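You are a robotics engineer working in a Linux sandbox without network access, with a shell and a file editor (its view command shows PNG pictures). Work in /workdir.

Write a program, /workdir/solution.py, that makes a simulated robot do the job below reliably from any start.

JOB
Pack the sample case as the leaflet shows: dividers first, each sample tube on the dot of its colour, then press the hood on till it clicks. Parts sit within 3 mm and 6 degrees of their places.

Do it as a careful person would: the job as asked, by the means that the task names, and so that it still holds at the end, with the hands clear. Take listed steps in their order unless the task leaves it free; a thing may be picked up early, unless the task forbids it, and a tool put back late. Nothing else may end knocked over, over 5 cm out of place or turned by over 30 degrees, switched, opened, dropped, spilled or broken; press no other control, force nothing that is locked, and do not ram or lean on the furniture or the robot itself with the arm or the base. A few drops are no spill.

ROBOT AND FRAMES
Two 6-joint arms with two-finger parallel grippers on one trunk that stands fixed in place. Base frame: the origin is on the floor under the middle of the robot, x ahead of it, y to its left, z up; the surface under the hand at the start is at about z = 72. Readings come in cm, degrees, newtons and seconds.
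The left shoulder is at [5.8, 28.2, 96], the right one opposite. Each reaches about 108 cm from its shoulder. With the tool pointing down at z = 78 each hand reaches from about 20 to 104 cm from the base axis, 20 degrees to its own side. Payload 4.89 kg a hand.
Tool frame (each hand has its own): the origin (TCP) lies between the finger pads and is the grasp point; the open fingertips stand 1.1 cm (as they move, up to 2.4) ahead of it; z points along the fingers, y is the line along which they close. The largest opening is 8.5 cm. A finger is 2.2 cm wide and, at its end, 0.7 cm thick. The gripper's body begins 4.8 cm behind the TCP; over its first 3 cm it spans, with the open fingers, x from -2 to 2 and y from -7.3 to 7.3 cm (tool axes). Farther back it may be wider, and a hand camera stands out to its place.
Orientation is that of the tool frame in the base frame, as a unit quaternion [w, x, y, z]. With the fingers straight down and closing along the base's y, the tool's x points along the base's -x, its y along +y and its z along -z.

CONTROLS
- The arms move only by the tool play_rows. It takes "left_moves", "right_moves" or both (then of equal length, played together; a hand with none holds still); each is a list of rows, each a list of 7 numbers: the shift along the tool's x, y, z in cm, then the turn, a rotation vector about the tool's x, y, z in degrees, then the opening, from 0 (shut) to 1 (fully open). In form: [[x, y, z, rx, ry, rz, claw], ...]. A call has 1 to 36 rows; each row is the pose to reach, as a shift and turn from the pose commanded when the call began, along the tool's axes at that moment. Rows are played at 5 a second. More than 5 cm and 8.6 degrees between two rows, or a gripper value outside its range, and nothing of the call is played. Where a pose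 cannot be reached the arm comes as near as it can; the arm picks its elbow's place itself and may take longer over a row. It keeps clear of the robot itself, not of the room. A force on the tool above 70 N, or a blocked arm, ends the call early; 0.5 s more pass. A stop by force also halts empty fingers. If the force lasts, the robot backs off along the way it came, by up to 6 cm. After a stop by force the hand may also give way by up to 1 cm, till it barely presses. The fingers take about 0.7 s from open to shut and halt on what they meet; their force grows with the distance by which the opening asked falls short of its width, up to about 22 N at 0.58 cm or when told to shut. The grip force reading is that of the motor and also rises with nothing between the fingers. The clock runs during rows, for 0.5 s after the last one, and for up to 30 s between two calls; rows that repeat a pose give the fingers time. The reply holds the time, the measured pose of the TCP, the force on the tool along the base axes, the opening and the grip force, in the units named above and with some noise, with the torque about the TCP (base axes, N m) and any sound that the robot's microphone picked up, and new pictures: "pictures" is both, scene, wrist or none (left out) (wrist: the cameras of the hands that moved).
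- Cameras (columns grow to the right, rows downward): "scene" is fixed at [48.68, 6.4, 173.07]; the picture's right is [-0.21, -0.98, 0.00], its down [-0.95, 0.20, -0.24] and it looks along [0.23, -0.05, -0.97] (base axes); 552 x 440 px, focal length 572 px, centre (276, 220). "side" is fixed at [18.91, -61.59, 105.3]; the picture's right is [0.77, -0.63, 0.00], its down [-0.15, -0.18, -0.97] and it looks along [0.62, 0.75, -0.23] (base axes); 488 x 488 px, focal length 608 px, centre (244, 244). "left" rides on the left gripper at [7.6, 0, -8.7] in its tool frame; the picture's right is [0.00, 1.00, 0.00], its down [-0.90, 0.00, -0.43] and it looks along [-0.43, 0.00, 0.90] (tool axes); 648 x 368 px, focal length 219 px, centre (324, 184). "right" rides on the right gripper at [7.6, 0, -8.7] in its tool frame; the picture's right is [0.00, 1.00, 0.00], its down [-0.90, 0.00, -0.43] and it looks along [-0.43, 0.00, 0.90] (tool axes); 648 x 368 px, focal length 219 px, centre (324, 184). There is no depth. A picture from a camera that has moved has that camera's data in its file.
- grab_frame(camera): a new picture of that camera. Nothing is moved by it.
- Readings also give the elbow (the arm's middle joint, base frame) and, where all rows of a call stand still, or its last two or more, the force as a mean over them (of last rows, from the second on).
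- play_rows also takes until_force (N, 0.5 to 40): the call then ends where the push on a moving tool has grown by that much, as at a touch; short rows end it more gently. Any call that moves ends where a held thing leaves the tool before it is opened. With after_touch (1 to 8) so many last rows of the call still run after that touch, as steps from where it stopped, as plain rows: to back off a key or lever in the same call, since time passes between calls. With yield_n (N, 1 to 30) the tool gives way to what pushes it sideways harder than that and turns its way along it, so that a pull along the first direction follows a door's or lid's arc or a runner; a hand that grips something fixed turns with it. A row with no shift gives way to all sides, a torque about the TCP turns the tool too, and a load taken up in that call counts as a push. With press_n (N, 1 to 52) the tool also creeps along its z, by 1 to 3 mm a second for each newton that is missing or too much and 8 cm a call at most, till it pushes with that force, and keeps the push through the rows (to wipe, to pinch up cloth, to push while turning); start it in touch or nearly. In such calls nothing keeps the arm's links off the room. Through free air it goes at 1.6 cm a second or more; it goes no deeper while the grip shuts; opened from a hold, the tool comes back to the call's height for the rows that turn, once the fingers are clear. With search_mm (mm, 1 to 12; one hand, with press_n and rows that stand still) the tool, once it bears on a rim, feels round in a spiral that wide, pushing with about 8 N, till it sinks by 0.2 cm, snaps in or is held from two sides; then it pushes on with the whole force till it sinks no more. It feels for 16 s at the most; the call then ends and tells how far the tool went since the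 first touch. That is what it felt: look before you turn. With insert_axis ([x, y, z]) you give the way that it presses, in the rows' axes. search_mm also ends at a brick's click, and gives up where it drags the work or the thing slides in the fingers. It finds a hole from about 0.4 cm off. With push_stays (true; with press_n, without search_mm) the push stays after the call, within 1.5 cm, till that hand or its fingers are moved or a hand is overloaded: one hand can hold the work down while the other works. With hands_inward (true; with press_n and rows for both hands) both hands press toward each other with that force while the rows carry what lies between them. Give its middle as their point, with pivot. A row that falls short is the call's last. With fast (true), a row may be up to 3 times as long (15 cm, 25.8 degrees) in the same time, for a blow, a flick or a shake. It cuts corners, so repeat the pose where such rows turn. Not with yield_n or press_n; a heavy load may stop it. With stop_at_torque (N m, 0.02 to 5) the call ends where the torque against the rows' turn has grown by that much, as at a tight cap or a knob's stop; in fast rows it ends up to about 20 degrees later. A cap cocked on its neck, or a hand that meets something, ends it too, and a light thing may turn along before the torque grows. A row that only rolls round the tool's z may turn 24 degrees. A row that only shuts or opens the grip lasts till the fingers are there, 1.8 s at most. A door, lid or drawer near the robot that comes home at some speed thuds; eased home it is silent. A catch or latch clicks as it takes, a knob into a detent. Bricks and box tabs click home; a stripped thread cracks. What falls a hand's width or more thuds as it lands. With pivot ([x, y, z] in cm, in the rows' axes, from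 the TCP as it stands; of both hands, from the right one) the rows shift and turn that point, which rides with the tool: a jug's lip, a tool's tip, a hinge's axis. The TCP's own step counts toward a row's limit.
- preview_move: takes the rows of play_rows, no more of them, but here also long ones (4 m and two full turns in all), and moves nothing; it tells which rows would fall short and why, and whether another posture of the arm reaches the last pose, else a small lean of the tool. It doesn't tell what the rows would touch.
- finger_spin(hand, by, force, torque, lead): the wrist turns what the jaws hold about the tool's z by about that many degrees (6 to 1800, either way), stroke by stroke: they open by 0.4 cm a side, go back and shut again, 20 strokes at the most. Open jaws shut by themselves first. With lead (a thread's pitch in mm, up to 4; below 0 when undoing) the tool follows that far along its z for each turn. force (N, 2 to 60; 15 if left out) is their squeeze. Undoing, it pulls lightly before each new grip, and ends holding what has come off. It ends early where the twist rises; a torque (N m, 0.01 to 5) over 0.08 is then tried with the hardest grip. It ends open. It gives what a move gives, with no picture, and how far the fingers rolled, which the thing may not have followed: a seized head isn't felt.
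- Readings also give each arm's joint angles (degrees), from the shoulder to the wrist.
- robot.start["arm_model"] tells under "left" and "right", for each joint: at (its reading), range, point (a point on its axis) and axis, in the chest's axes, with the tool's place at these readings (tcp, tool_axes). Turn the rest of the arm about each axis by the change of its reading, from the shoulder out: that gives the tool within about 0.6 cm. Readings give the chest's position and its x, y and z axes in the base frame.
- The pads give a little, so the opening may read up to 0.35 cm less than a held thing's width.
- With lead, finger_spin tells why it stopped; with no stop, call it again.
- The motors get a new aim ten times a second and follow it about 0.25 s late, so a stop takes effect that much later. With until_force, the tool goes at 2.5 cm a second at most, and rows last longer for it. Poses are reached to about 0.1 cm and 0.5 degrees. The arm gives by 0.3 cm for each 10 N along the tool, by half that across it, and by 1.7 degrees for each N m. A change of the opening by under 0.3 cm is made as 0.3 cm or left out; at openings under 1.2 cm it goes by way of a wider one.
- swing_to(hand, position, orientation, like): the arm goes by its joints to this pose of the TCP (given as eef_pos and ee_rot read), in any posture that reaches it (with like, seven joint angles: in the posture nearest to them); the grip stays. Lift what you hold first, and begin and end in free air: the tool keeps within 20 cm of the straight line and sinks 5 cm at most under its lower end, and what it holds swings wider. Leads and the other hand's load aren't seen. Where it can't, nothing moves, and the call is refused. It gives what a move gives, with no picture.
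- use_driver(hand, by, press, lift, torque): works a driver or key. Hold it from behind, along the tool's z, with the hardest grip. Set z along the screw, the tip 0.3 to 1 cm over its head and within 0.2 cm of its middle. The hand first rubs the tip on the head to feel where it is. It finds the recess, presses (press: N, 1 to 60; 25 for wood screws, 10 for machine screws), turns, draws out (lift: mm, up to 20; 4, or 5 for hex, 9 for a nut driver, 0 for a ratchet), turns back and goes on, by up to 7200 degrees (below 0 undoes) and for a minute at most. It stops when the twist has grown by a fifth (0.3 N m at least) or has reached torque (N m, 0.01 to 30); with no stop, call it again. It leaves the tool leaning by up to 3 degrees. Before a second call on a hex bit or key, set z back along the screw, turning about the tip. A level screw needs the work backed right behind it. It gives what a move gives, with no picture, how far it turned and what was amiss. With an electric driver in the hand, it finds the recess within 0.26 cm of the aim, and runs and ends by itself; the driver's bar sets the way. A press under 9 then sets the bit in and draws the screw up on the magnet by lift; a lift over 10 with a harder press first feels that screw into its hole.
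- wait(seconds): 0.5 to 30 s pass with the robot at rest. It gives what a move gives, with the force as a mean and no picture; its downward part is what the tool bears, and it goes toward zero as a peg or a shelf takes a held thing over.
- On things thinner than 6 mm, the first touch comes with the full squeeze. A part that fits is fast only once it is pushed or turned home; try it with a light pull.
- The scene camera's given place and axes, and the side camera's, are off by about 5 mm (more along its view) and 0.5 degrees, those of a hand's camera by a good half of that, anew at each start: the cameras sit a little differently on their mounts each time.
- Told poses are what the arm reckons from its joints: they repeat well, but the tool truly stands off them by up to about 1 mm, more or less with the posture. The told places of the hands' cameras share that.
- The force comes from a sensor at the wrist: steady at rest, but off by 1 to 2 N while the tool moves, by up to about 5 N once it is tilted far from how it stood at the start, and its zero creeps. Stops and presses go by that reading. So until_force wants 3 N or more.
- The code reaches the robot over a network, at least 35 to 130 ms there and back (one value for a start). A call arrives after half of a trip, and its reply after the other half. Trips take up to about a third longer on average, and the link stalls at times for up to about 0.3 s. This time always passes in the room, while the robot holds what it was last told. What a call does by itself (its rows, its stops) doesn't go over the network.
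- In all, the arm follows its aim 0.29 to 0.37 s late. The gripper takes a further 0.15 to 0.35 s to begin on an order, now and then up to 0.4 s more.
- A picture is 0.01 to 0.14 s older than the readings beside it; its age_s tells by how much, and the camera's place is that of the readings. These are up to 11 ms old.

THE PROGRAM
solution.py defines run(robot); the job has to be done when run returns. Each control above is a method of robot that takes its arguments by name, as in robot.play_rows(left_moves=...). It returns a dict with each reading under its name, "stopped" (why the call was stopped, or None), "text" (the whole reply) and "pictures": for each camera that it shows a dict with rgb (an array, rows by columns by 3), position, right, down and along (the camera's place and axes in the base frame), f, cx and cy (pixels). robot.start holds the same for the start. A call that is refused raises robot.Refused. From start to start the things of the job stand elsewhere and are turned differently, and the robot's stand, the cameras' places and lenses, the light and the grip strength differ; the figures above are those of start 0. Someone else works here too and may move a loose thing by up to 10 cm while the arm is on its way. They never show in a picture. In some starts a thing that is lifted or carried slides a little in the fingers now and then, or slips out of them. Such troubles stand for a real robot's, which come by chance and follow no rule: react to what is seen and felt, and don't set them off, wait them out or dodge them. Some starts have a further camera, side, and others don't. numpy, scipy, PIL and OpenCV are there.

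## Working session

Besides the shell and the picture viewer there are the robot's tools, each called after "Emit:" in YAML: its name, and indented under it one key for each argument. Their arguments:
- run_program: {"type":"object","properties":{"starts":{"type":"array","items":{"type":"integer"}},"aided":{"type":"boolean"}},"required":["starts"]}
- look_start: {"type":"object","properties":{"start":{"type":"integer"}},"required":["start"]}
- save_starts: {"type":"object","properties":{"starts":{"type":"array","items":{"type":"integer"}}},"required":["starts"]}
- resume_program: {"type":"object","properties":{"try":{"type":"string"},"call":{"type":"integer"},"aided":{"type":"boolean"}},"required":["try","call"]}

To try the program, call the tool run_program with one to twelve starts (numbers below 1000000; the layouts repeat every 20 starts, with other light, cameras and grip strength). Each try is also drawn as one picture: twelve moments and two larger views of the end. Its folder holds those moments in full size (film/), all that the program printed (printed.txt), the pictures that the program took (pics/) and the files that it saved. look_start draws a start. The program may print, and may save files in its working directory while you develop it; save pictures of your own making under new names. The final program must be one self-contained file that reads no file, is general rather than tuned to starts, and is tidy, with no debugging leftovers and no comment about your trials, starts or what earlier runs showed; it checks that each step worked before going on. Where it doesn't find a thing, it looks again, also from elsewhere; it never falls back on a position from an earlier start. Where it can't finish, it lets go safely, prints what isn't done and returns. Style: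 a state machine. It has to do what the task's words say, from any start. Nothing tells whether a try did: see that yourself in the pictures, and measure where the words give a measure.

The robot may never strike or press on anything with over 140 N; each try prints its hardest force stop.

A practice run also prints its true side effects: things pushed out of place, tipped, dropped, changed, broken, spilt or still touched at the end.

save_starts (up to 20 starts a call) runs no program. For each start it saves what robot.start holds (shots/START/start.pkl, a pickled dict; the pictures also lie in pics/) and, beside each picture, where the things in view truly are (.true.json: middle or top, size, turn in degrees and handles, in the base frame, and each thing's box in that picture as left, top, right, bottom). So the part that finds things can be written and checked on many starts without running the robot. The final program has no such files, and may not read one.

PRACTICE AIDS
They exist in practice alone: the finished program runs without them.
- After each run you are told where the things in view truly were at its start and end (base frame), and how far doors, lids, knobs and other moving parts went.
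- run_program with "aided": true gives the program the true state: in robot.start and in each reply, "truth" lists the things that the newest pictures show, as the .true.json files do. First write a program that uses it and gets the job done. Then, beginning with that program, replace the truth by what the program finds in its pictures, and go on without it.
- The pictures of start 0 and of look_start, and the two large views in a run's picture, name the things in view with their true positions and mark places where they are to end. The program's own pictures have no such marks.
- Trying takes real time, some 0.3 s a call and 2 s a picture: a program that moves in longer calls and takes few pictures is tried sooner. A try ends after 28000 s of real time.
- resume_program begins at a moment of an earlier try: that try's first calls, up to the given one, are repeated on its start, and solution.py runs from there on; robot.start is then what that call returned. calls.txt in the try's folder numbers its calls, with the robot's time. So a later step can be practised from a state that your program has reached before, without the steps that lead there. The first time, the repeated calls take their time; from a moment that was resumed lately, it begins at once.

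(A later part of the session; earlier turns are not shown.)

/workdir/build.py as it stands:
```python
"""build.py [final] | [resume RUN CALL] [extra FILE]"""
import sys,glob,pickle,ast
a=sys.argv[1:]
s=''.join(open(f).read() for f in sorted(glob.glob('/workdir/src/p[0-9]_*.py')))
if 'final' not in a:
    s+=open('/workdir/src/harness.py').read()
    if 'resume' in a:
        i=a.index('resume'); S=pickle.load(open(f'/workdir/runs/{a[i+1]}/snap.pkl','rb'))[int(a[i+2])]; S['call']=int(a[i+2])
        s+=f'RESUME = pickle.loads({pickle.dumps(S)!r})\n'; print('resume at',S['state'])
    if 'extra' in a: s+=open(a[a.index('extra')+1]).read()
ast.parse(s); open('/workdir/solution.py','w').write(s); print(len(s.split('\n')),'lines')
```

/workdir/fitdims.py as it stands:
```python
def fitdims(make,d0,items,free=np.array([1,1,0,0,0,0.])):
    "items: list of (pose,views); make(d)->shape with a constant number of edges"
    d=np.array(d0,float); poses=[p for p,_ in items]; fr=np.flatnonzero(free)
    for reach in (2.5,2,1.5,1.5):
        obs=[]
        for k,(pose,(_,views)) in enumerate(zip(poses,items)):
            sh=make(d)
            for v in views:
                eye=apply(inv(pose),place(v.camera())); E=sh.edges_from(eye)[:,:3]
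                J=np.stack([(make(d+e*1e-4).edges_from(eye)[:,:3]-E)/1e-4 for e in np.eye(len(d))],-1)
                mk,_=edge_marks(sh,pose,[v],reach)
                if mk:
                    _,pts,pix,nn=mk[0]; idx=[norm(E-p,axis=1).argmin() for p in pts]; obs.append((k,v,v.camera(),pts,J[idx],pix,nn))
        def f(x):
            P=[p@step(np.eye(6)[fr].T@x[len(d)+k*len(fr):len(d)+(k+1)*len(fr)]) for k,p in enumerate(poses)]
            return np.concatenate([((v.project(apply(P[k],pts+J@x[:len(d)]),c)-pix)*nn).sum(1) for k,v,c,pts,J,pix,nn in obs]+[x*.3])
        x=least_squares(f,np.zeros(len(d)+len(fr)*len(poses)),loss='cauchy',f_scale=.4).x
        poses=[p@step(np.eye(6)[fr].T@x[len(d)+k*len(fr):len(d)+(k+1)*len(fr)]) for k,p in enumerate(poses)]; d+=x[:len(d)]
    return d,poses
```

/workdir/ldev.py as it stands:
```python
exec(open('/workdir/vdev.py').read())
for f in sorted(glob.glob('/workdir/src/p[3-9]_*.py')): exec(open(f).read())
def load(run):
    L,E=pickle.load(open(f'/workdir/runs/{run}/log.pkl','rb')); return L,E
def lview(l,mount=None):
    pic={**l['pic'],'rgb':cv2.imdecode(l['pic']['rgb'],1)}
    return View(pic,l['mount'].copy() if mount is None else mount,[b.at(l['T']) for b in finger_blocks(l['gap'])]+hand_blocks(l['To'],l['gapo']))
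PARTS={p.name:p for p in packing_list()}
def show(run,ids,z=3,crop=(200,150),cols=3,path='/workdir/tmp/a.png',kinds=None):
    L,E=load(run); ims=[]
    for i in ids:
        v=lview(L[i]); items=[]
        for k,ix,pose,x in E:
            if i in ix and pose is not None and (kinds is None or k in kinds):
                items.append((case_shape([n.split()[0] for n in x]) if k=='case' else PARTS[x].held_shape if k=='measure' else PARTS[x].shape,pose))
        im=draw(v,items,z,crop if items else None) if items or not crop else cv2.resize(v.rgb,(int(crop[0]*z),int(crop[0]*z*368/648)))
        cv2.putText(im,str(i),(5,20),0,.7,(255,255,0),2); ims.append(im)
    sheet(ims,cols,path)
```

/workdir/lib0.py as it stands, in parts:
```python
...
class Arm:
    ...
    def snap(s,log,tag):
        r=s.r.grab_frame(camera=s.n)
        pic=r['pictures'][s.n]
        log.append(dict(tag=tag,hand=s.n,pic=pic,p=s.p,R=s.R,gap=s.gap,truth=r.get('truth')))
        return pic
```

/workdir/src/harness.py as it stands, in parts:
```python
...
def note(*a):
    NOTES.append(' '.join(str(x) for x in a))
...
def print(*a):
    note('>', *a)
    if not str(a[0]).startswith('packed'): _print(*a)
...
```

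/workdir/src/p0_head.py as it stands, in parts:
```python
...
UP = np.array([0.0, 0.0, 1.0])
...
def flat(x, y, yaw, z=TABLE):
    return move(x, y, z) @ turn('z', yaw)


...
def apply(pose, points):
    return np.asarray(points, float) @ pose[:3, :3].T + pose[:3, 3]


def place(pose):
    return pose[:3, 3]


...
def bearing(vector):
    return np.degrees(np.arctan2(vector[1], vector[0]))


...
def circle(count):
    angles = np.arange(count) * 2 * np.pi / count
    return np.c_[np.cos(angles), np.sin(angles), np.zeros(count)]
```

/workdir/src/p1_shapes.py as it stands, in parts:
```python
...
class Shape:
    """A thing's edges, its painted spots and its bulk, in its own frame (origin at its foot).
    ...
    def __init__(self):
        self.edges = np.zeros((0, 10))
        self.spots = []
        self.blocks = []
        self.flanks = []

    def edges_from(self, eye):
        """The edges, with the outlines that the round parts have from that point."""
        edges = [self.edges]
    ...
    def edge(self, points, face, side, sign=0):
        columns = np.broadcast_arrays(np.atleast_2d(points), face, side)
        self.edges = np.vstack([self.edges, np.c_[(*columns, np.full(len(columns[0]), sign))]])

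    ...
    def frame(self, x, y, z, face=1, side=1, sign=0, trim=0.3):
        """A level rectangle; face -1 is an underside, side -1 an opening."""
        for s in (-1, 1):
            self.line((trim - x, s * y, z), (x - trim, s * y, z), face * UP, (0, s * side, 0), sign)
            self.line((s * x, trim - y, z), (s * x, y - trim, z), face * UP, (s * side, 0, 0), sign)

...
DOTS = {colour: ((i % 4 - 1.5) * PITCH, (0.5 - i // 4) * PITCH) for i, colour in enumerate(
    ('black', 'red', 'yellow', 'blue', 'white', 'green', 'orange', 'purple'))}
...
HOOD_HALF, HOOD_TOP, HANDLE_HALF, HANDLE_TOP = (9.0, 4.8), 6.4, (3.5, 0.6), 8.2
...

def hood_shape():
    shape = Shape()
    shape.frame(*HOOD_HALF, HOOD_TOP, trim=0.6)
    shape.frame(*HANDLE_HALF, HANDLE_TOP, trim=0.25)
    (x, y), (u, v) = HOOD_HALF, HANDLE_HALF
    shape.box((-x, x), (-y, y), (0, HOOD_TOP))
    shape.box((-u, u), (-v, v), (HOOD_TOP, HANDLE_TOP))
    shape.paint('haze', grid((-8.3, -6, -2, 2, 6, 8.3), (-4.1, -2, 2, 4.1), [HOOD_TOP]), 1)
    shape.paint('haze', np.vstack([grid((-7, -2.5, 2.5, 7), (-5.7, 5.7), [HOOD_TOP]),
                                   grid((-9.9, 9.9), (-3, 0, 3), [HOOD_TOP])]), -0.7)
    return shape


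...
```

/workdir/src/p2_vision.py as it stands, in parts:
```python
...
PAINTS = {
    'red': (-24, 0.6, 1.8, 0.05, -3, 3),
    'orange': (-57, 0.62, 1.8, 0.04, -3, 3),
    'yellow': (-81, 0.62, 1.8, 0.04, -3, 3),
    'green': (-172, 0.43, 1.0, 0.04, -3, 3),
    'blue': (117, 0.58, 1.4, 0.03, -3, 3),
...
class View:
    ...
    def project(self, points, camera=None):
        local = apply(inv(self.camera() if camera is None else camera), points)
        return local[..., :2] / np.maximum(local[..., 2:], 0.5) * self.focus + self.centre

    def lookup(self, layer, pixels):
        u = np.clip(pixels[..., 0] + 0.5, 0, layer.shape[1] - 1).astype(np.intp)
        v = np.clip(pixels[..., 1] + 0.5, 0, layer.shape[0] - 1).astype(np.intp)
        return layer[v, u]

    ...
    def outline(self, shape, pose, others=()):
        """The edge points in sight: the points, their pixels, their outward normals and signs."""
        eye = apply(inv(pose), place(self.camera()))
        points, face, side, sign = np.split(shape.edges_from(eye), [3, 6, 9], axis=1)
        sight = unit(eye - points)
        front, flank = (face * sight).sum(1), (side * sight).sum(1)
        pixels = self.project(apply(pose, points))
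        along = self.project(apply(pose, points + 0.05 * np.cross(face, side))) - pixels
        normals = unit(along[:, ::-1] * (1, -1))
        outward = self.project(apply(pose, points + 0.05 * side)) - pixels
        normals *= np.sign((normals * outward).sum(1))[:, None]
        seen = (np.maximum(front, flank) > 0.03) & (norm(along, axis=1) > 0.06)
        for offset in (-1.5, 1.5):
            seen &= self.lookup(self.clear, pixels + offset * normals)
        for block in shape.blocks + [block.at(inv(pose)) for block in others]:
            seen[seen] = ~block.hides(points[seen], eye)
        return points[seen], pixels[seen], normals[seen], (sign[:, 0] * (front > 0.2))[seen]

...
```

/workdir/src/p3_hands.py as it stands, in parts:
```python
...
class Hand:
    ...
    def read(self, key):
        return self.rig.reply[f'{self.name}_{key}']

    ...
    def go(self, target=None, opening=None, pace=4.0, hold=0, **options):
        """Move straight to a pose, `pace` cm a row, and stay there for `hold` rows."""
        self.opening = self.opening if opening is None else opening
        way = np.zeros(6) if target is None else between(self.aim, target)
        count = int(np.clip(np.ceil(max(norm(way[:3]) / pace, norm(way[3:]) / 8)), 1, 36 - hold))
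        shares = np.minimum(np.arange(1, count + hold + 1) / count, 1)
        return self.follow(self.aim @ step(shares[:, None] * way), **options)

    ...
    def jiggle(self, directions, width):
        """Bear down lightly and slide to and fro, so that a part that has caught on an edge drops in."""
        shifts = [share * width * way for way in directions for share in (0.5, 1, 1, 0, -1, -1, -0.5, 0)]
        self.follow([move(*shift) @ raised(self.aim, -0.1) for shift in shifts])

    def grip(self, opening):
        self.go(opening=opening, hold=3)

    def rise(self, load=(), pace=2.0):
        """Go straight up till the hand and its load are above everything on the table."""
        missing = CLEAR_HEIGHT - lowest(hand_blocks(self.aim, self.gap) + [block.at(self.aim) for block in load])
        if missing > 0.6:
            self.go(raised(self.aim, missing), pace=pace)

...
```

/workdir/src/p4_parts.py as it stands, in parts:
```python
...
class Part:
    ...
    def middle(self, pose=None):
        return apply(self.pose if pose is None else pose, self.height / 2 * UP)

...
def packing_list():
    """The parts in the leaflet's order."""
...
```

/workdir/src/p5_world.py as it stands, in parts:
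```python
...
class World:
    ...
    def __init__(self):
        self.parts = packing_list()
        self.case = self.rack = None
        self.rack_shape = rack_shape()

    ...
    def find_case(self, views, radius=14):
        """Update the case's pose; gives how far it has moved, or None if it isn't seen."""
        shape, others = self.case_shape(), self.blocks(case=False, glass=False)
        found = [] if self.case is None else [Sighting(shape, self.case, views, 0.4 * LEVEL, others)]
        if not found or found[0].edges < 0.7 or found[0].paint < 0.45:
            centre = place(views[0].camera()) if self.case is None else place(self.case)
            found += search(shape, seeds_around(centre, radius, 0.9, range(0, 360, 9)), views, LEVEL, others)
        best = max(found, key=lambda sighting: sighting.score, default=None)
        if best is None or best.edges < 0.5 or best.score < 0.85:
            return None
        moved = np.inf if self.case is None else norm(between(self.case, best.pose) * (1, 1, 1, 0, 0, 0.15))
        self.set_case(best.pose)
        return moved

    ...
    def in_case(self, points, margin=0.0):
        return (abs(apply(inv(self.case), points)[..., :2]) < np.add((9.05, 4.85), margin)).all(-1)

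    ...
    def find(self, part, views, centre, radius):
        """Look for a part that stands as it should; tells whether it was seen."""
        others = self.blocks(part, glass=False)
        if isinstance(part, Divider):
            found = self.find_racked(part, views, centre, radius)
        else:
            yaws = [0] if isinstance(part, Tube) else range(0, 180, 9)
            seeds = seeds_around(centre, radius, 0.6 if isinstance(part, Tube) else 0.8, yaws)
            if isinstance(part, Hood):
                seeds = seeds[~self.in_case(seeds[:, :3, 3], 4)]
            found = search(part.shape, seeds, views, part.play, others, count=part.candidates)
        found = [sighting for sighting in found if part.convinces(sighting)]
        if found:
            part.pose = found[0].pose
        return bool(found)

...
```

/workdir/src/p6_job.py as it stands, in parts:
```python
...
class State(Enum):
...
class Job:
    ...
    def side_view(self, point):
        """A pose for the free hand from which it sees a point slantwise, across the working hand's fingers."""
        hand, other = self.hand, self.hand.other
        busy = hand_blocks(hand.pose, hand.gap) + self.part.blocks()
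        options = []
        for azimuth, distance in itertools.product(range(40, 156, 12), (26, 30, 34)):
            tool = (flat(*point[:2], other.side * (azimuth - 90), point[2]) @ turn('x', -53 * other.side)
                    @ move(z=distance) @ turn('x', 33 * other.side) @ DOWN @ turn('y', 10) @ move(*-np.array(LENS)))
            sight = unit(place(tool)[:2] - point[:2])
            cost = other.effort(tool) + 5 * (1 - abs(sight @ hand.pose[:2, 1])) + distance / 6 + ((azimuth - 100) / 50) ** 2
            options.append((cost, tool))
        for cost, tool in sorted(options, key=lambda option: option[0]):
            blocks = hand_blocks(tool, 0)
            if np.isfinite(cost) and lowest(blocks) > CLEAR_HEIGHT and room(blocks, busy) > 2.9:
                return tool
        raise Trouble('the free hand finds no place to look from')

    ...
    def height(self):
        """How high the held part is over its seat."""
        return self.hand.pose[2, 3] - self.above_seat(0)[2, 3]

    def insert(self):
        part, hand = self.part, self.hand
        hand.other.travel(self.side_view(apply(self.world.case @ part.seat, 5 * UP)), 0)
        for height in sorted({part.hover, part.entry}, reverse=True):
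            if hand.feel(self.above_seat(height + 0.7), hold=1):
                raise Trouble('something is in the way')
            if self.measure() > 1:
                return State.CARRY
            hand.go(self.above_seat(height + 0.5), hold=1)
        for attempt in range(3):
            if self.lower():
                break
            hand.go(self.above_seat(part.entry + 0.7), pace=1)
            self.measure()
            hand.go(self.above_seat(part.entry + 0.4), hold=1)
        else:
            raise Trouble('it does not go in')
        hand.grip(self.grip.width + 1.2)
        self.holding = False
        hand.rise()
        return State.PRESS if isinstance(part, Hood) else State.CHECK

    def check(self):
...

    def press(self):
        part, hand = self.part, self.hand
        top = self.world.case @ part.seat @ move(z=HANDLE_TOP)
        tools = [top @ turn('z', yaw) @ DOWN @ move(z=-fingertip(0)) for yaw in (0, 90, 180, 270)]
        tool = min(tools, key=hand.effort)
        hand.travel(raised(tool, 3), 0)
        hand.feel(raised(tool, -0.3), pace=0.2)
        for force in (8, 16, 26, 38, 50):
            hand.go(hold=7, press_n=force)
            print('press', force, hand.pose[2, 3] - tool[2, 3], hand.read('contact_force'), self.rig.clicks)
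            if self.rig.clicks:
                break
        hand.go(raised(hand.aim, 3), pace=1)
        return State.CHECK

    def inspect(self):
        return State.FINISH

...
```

View /workdir/tmp/a.png

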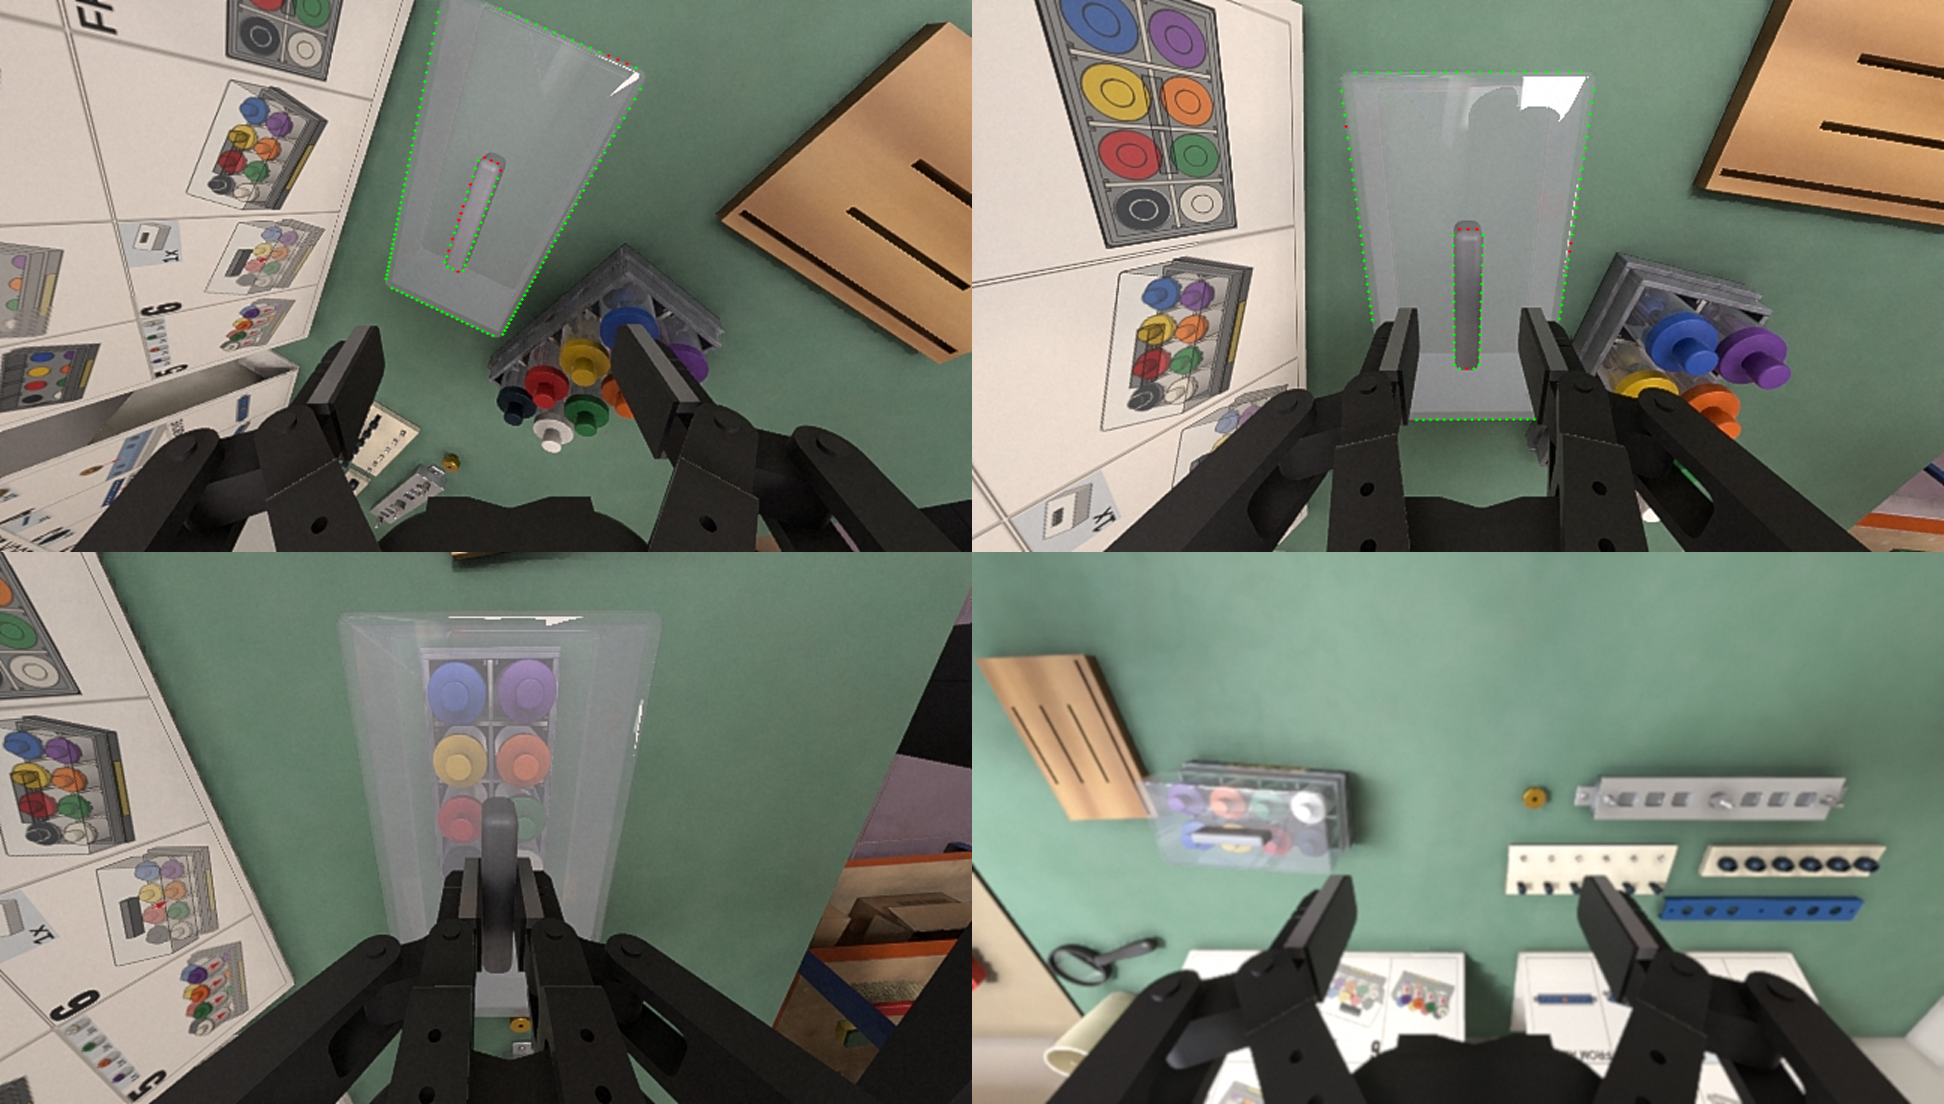

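```bash
cd /workdir && sed -i 's/mk,_=edge_marks/mk=edge_marks/' fitdims.py && cat > t_hood.py <<'E'
exec(open('ldev.py').read())
from scipy.optimize import least_squares
exec(open('fitdims.py').read())
L,E=load('012_start2'); L2,_=load('010_start2')
def make(d):
    s=Shape()
    for (x,y,z),(nx,ny),trim in ((d[:3],(40,20),.7),(d[3:],(16,4),.3)):
        for q in (-1,1):
            s.edge(np.linspace((trim-x,q*y,z),(x-trim,q*y,z),nx),UP,(0,q,0)); s.edge(np.linspace((q*x,trim-y,z),(q*x,y-trim,z),ny),UP,(q,0,0))
    return s
pose=flat(77.4,-8.75,-80)
for name,views in (('close',[lview(L[i]) for i in (100,101,102)]),('all',[lview(L[i]) for i in (100,101,102)]+[lview(L2[i]) for i in (16,17,18,19)])):
    d,P=fitdims(make,(8.9,4.7,6.2,3.45,.6,8.05),[(pose,views)],free=np.array([1,1,0,0,0,1.]))
    print(name,d,place(P[0]),bearing(P[0][:,0]))
v=lview(L[103]); T=v.tones
case=[e for e in E if e[0]=='case' and 99 in e[1]][-1][2]
for c,(x,y) in DOTS.items():
    px=v.project(apply(case,circle(10)*1.3+(x,y,5.66))); t=np.median(v.lookup(T,px),0); print(c,t,'hue %.0f sat %.2f'%(bearing(t[1:]),norm(t[1:])),PAINTS[c][:3])
v=lview(L[106]); T=v.tones
for c,(x,y) in DOTS.items():
    px=v.project(apply(case,circle(10)*1.0+(x,y,5.66))); t=np.median(v.lookup(T,px),0); print(c,t,'hue %.0f sat %.2f'%(bearing(t[1:]),norm(t[1:])),PAINTS[c][:3])
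E
python t_hood.py
```

```text
close [8.96 4.76 6.04 3.46 0.57 7.98] [77.42 -8.67 72.  ] -79.43273776995436
all [8.9  4.73 6.15 3.43 0.56 8.05] [77.43 -8.72 72.  ] -79.44274188889241
black [-0.32 -0.01  0.05] hue 98 sat 0.05 (124, 0.2, 0.42)
red [ 0.15  0.28 -0.07] hue -13 sat 0.29 (-24, 0.6, 1.8)
yellow [ 0.29  0.1  -0.25] hue -69 sat 0.27 (-81, 0.62, 1.8)
blue [ 0.26 -0.07  0.31] hue 103 sat 0.31 (117, 0.58, 1.4)
white [-0.38  0.    0.04] hue 83 sat 0.04 (-50, 0.0, 0.08)
green [ 0.09 -0.12  0.04] hue 161 sat 0.12 (-172, 0.43, 1.0)
orange [ 0.23  0.26 -0.17] hue -32 sat 0.31 (-57, 0.62, 1.8)
purple [0.23 0.08 0.21] hue 69 sat 0.23 (51, 0.36, 0.9)
black [ 0.22 -0.02  0.1 ] hue 102 sat 0.10 (124, 0.2, 0.42)
red [ 0.24  0.16 -0.01] hue -2 sat 0.16 (-24, 0.6, 1.8)
yellow [0.46 0.02 0.01] hue 19 sat 0.02 (-81, 0.62, 1.8)
blue [ 0.36 -0.04  0.18] hue 102 sat 0.19 (117, 0.58, 1.4)
white [ 0.6  -0.    0.04] hue 95 sat 0.04 (-50, 0.0, 0.08)
green [ 0.35 -0.08  0.06] hue 144 sat 0.10 (-172, 0.43, 1.0)
orange [ 0.4   0.17 -0.08] hue -25 sat 0.19 (-57, 0.62, 1.8)
purple [0.36 0.03 0.17] hue 78 sat 0.17 (51, 0.36, 0.9)
```

```bash
cd /workdir && python - <<'E'
p='src/p1_shapes.py'; s=open(p).read()
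s=s.replace('''def hood_shape():
    shape = Shape()
    shape.frame(*HOOD_HALF, HOOD_TOP, trim=0.6)
    shape.frame(*HANDLE_HALF, HANDLE_TOP, trim=0.25)
    (x, y), (u, v) = HOOD_HALF, HANDLE_HALF
''','''def hood_shape():
    """The hood; its edges are rounded, so its outline lies a little within its bulk."""
    shape = Shape()
    (x, y), (u, v) = HOOD_HALF, HANDLE_HALF
    shape.frame(x - 0.06, y - 0.05, HOOD_TOP - 0.3, trim=0.6)
    shape.frame(u - 0.05, v - 0.03, HANDLE_TOP - 0.2, trim=0.25)
    shape.opaque = False
''')
s=s.replace('''        self.flanks = []

''','''        self.flanks = []
        self.opaque = True

''',1)
open(p,'w').write(s)
p='src/p2_vision.py'; s=open(p).read()
s=s.replace("for block in shape.blocks + [block","for block in shape.blocks * shape.opaque + [block")
open(p,'w').write(s)
p='src/p5_world.py'; s=open(p).read()
s=s.replace('''        if not found or found[0].edges < 0.7 or found[0].paint < 0.45:
''','''        veiled = bool(found) and self.hood.pose is not None and self.in_case(self.hood.middle(), 3)
        if not veiled and (not found or found[0].edges < 0.7 or found[0].paint < 0.45):
''')
s=s.replace("best.edges < 0.5 or best.score < 0.85:","best.edges < 0.5 or best.score < 0.85 and not veiled:")
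s=s.replace('''        self.parts = packing_list()
''','''        self.parts = packing_list()
        self.hood = self.parts[-1]
''')
open(p,'w').write(s)
p='src/p6_job.py'; s=open(p).read()
old=s[s.index("    def press(self):"):s.index("    def inspect(self):")]
new='''    def press(self):
        hand = self.hand
        downward = (-hand.pose[2, :3]).tolist()
        for force in (8, 16, 24, 32, 40, 50):
            hand.go(hold=7, press_n=force, insert_axis=downward)
            note('press', force, self.height(), hand.read('contact_force'), self.rig.clicks, self.rig.reply['text'][-300:])
            if self.rig.clicks:
                break
        self.let_go()
        return State.CHECK

    def let_go(self):
        self.hand.grip(self.grip.width + 1.2)
        self.holding = False
        self.hand.rise()

'''
s=s.replace(old,new)
s=s.replace('''        hand.grip(self.grip.width + 1.2)
        self.holding = False
        hand.rise()
        return State.PRESS if isinstance(part, Hood) else State.CHECK
''','''        if isinstance(part, Hood):
            return State.PRESS
        self.let_go()
        return State.CHECK
''')
s=s.replace("(26, 30, 34)):","(26, 30, 34, 40)):")
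open(p,'w').write(s)
E
grep -n "LOCATE hood" runs/012_start2/notes.txt; python build.py resume 012_start2 307
```

```text
248:LOCATE hood left #307 t=594
263:LOCATE hood right #323 t=635
resume at locate
1436 lines
```

Emit:
resume_program:
  try: "012_start2"
  call: 307
  aided: true

```text
start 2: the program ran to its end; ended at 689 s after 40 calls; force stops 0; side effects: none; picture: runs/013_start2/film.png
truly, at the start (base frame, cm): sample case middle [63.1, -0.6, 73.5], turned -94.0 degrees; long divider middle [55.7, -16.3, 73.7], turned 2.0 degrees; short divider middle [56.1, -25.2, 73.7], turned 2.0 degrees; short divider middle [56.0, -22.2, 73.7], turned 2.0 degrees; short divider middle [55.8, -19.2, 73.7], turned 2.0 degrees; sample tube middle [60.4, 14.7, 75.3], turned 135.0 degrees; sample tube middle [51.3, 6.3, 75.3], turned 79.0 degrees; sample tube middle [50.6, 30.6, 75.3], turned 34.0 degrees; sample tube middle [59.8, 21.6, 75.3], turned -103.0 degrees; sample tube middle [75.6, 8.3, 75.3], turned 86.0 degrees; sample tube middle [45.9, 20.1, 75.3], turned 180.0 degrees; sample tube middle [76.2, 16.0, 75.3], turned 23.0 degrees; sample tube middle [49.7, -2.8, 75.3], turned 101.0 degrees; case hood middle [77.4, -8.8, 76.1], turned -80.0 degrees; divider rack middle [55.9, -20.7, 72.6], turned 2.0 degrees; thumb nut middle [62.0, 30.7, 72.8], turned 0.0 degrees
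truly, at the end (base frame, cm): sample case middle [63.2, -0.6, 73.5], turned -94.0 degrees; long divider middle [63.2, -0.7, 73.7], turned 86.0 degrees; short divider middle [63.5, 3.6, 73.7], turned -4.0 degrees; short divider middle [63.2, -0.6, 73.7], turned -5.0 degrees; short divider middle [62.9, -4.8, 73.7], turned -5.0 degrees; sample tube middle [65.8, 5.5, 75.8], turned 131.0 degrees; sample tube middle [65.5, 1.4, 75.8], turned 89.0 degrees; sample tube middle [65.2, -2.9, 75.8], turned 15.0 degrees; sample tube middle [64.9, -7.0, 75.8], turned -122.0 degrees; sample tube middle [61.5, 5.8, 75.8], turned 81.0 degrees; sample tube middle [61.3, 1.7, 75.8], turned 175.0 degrees; sample tube middle [61.0, -2.6, 75.8], turned 4.0 degrees; sample tube middle [60.6, -6.8, 75.8], turned 96.0 degrees; case hood middle [63.2, -0.6, 77.7], turned -94.0 degrees; thumb nut middle [62.0, 30.7, 72.8], turned 0.0 degrees; small spring middle [70.4, 41.1, 73.0], turned 0.0 degrees
press hood: the right hand did not get there: None
seek hood: it is nowhere in sight
Not done: hood
calls 347 pics 14 cpu 9 t 689
```

```bash
cd /workdir && head -60 runs/013_start2/notes.txt | cut -c1-330
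```

```text
LOCATE hood left #307 t=594
  find hood [0, 1] True .84+.85 .85+.85 .62+.60 .51+.54 .50+.46 err[ 0.03  0.19 -0.08] tilt 0.3/0
PICK hood right #310 t=604
   #312 r [77.41 -8.56 83.94] F [0.7, -0.2, 0.2] T [0.0, 0.11, 0.03] gap 3.99  []
  refine hood [2] True .87+.66 err[ 0.05  0.19 -0.11] tilt 0.4/0
   #314 r [77.42 -8.61 80.9 ] F [0.3, -0.5, 0.1] T [0.04, 0.04, 0.01] gap 3.99  []
CARRY hood right #315 t=614
  case [3] 0.12 .65+.03 err[ 0.01  0.01 -0.01] tilt 0.0/0
INSERT hood right #317 t=618
   #319 r [63.16 -0.6  88.73] F [1.0, -0.9, -0.6] T [0.11, 0.16, 0.02] gap 1.2  []
  case [4, 5] 0.09 .68+.14 err[-0.08 -0.   -0.01] tilt 0.0/0
  measure [4, 5] 0.60+0.30 0.70+0.31 slid [ 0.    0.1   0.09  0.39 -0.81 -0.1 ] off seat [ 0.    0.07  6.27  0.55 -0.8  -0.39] err[-0.02  0.04 -0.09] tilt 1.0/1
   #323 r [63.16 -0.47 84.68] F [0.5, -0.4, -0.7] T [0.04, 0.1, 0.02] gap 1.2  []
  case [6, 7] 0.07 .54+.09 err[-0.02 -0.02 -0.01] tilt 0.0/0
  measure [6, 7] 0.68+0.22 0.70+0.21 slid [-0.09 -0.06 -0.   -0.08  0.47 -0.08] off seat [-0.01  0.01  2.22 -0.03  0.14 -0.06] err[-0.03  0.08 -0.04] tilt 0.1/1
   #327 r [63.17 -0.47 83.49] F [0.5, -0.3, -0.6] T [0.08, 0.06, 0.0] gap 1.2  []
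   #328 r [63.21 -0.41 82.65] F [0.2, -0.6, 1.7] T [0.23, 0.04, -0.01] gap 1.2 stopped in row 4 (right hand): the force on the tool changed by as muc []
  height 0.18
PRESS hood right #328 t=636
   #329 r [63.22 -0.43 82.62] F [-1.0, -1.7, 7.4] T [0.28, 0.09, -0.03] gap 1.2  []
press 8 0.14907356454747855 [-1.0, -1.7, 7.4] 0 p: 1.2
right_grip_force: 22.9
right_joint angles: [25.2, 39.4, 0.0, 84.9, 124.5, 90.2, -61.0]
right_elbow: [30.1, -29.9, 128.8]
right joints allow a turn about the tool's z of: [230.0, -110.0]
chest position: [-0.02, 0.02, 95.99]
chest axes: [[1.0, 0.0, 0.0002], [0.0, 1.0, 0.0], [-0.0002, 0.0, 1.0]]
   #330 r [63.23 -0.46 82.58] F [-2.0, -0.3, 15.1] T [0.13, 0.19, -0.04] gap 1.2  []
press 16 0.1090735645474723 [-2.0, -0.3, 15.1] 0 1.2
right_grip_force: 23.1
right_joint angles: [25.1, 39.5, 0.0, 84.7, 124.3, 90.3, -60.9]
right_elbow: [30.21, -29.92, 128.79]
right joints allow a turn about the tool's z of: [230.0, -110.0]
chest position: [-0.04, 0.02, 95.99]
chest axes: [[1.0, 0.0, 0.0004], [0.0, 1.0, 0.0], [-0.0004, 0.0, 1.0]]
   #331 r [63.2  -0.49 82.49] F [-5.3, -4.1, 24.2] T [0.09, 0.26, -0.03] gap 1.2  ['heard: snap']
press 24 0.01907356454746889 [-5.3, -4.1, 24.2] 0 e: 22.8
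right_joint angles: [25.2, 39.5, 0.0, 84.9, 124.6, 90.4, -60.9]
right_elbow: [30.21, -29.92, 128.79]
right joints allow a turn about the tool's z of: [230.0, -110.0]
chest position: [-0.06, 0.01, 95.99]
chest axes: [[1.0, 0.0, 0.0006], [0.0, 1.0, 0.0001], [-0.0006, -0.0001, 1.0]]
heard: snap
   #332 r [63.17 -0.45 82.38] F [-6.7, -4.6, 29.7] T [-0.02, 0.26, 0.0] gap 1.2  []
press 32 -0.09092643545253054 [-6.7, -4.6, 29.7] 0 t_grip_force: 23.1
right_joint angles: [25.3, 39.7, 0.0, 84.8, 124.6, 90.6, -60.9]
right_elbow: [30.19, -29.83, 128.72]
right joints allow a turn about the tool's z of: [230.0, -110.0]
chest position: [-0.06, -0.01, 95.99]
chest axes: [[1.0, 0.0, 0.0008], [0.0, 1.0, 0.0001], [-0.0008, -0.0001, 1.0]]
   #333 r [63.2  -0.45 82.24] F [-9.3, -4.0, 40.7] T [0.02, 0.36, -0.01] gap 1.2  []
press 40 -0.2309264354525311 [-9.3, -4.0, 40.7] 0 t_grip_force: 22.8
right_joint angles: [25.2, 39.8, 0.0, 84.9, 124.9, 90.4, -61.0]
right_elbow: [30.29, -29.81, 128.71]
right joints allow a turn about the tool's z of: [230.0, -110.0]
chest position: [-0.08, -0.01, 95.99]
chest axes: [[1.0, 0.0, 0.0011], [0.0, 1.0, 0.0001], [-0.0011, -0.0001, 1.0]]
   #334 r [63.21 -0.45 82.23] F [-11.0, -5.1, 48.8] T [-0.02, 0.47, -0.03] gap 1.2  []
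press 50 -0.24092643545252201 [-11.0, -5.1, 48.8] 0 ht_grip_force: 23.3
right_joint angles: [25.2, 39.8, 0.0, 84.9, 125.0, 90.4, -61.0]
```

```bash
cd /workdir && sed -n 60,100p runs/013_start2/notes.txt | cut -c1-250 | grep -v "^chest\|^right"; python -c "
exec(open('ldev.py').read())
show('013_start2',[4,5,6,7],z=3,crop=(300,230),cols=2)"
```

```text
TROUBLE the right hand did not get there: None
> press hood: the right hand did not get there: None
RECOVER hood right #336 t=654
SURVEY hood right #337 t=654
  case [8, 9, 10, 11] 0.12 .74+.10 err[ 0.01 -0.12 -0.01] tilt 0.0/0
  find hood [8, 9, 10, 11] False .15+.06 .14+.07 .37+.05 .26+.07 .08+.06 .10+.08 
CHOOSE hood right #343 t=671
LOCATE hood right #343 t=671
  find hood [12, 13] False .18+.15 .13+.14 .19+.16 .07+.13 .15+.11 .14+.16 
  find hood [13] False .08+.18 .05+.17 .13+.16 .19+.15 .14+.19 .11+.16 
SEEK hood right #346 t=684
TROUBLE it is nowhere in sight
> seek hood: it is nowhere in sight
RECOVER hood right #346 t=684
FINISH hood right #346 t=684
> Not done: hood
```

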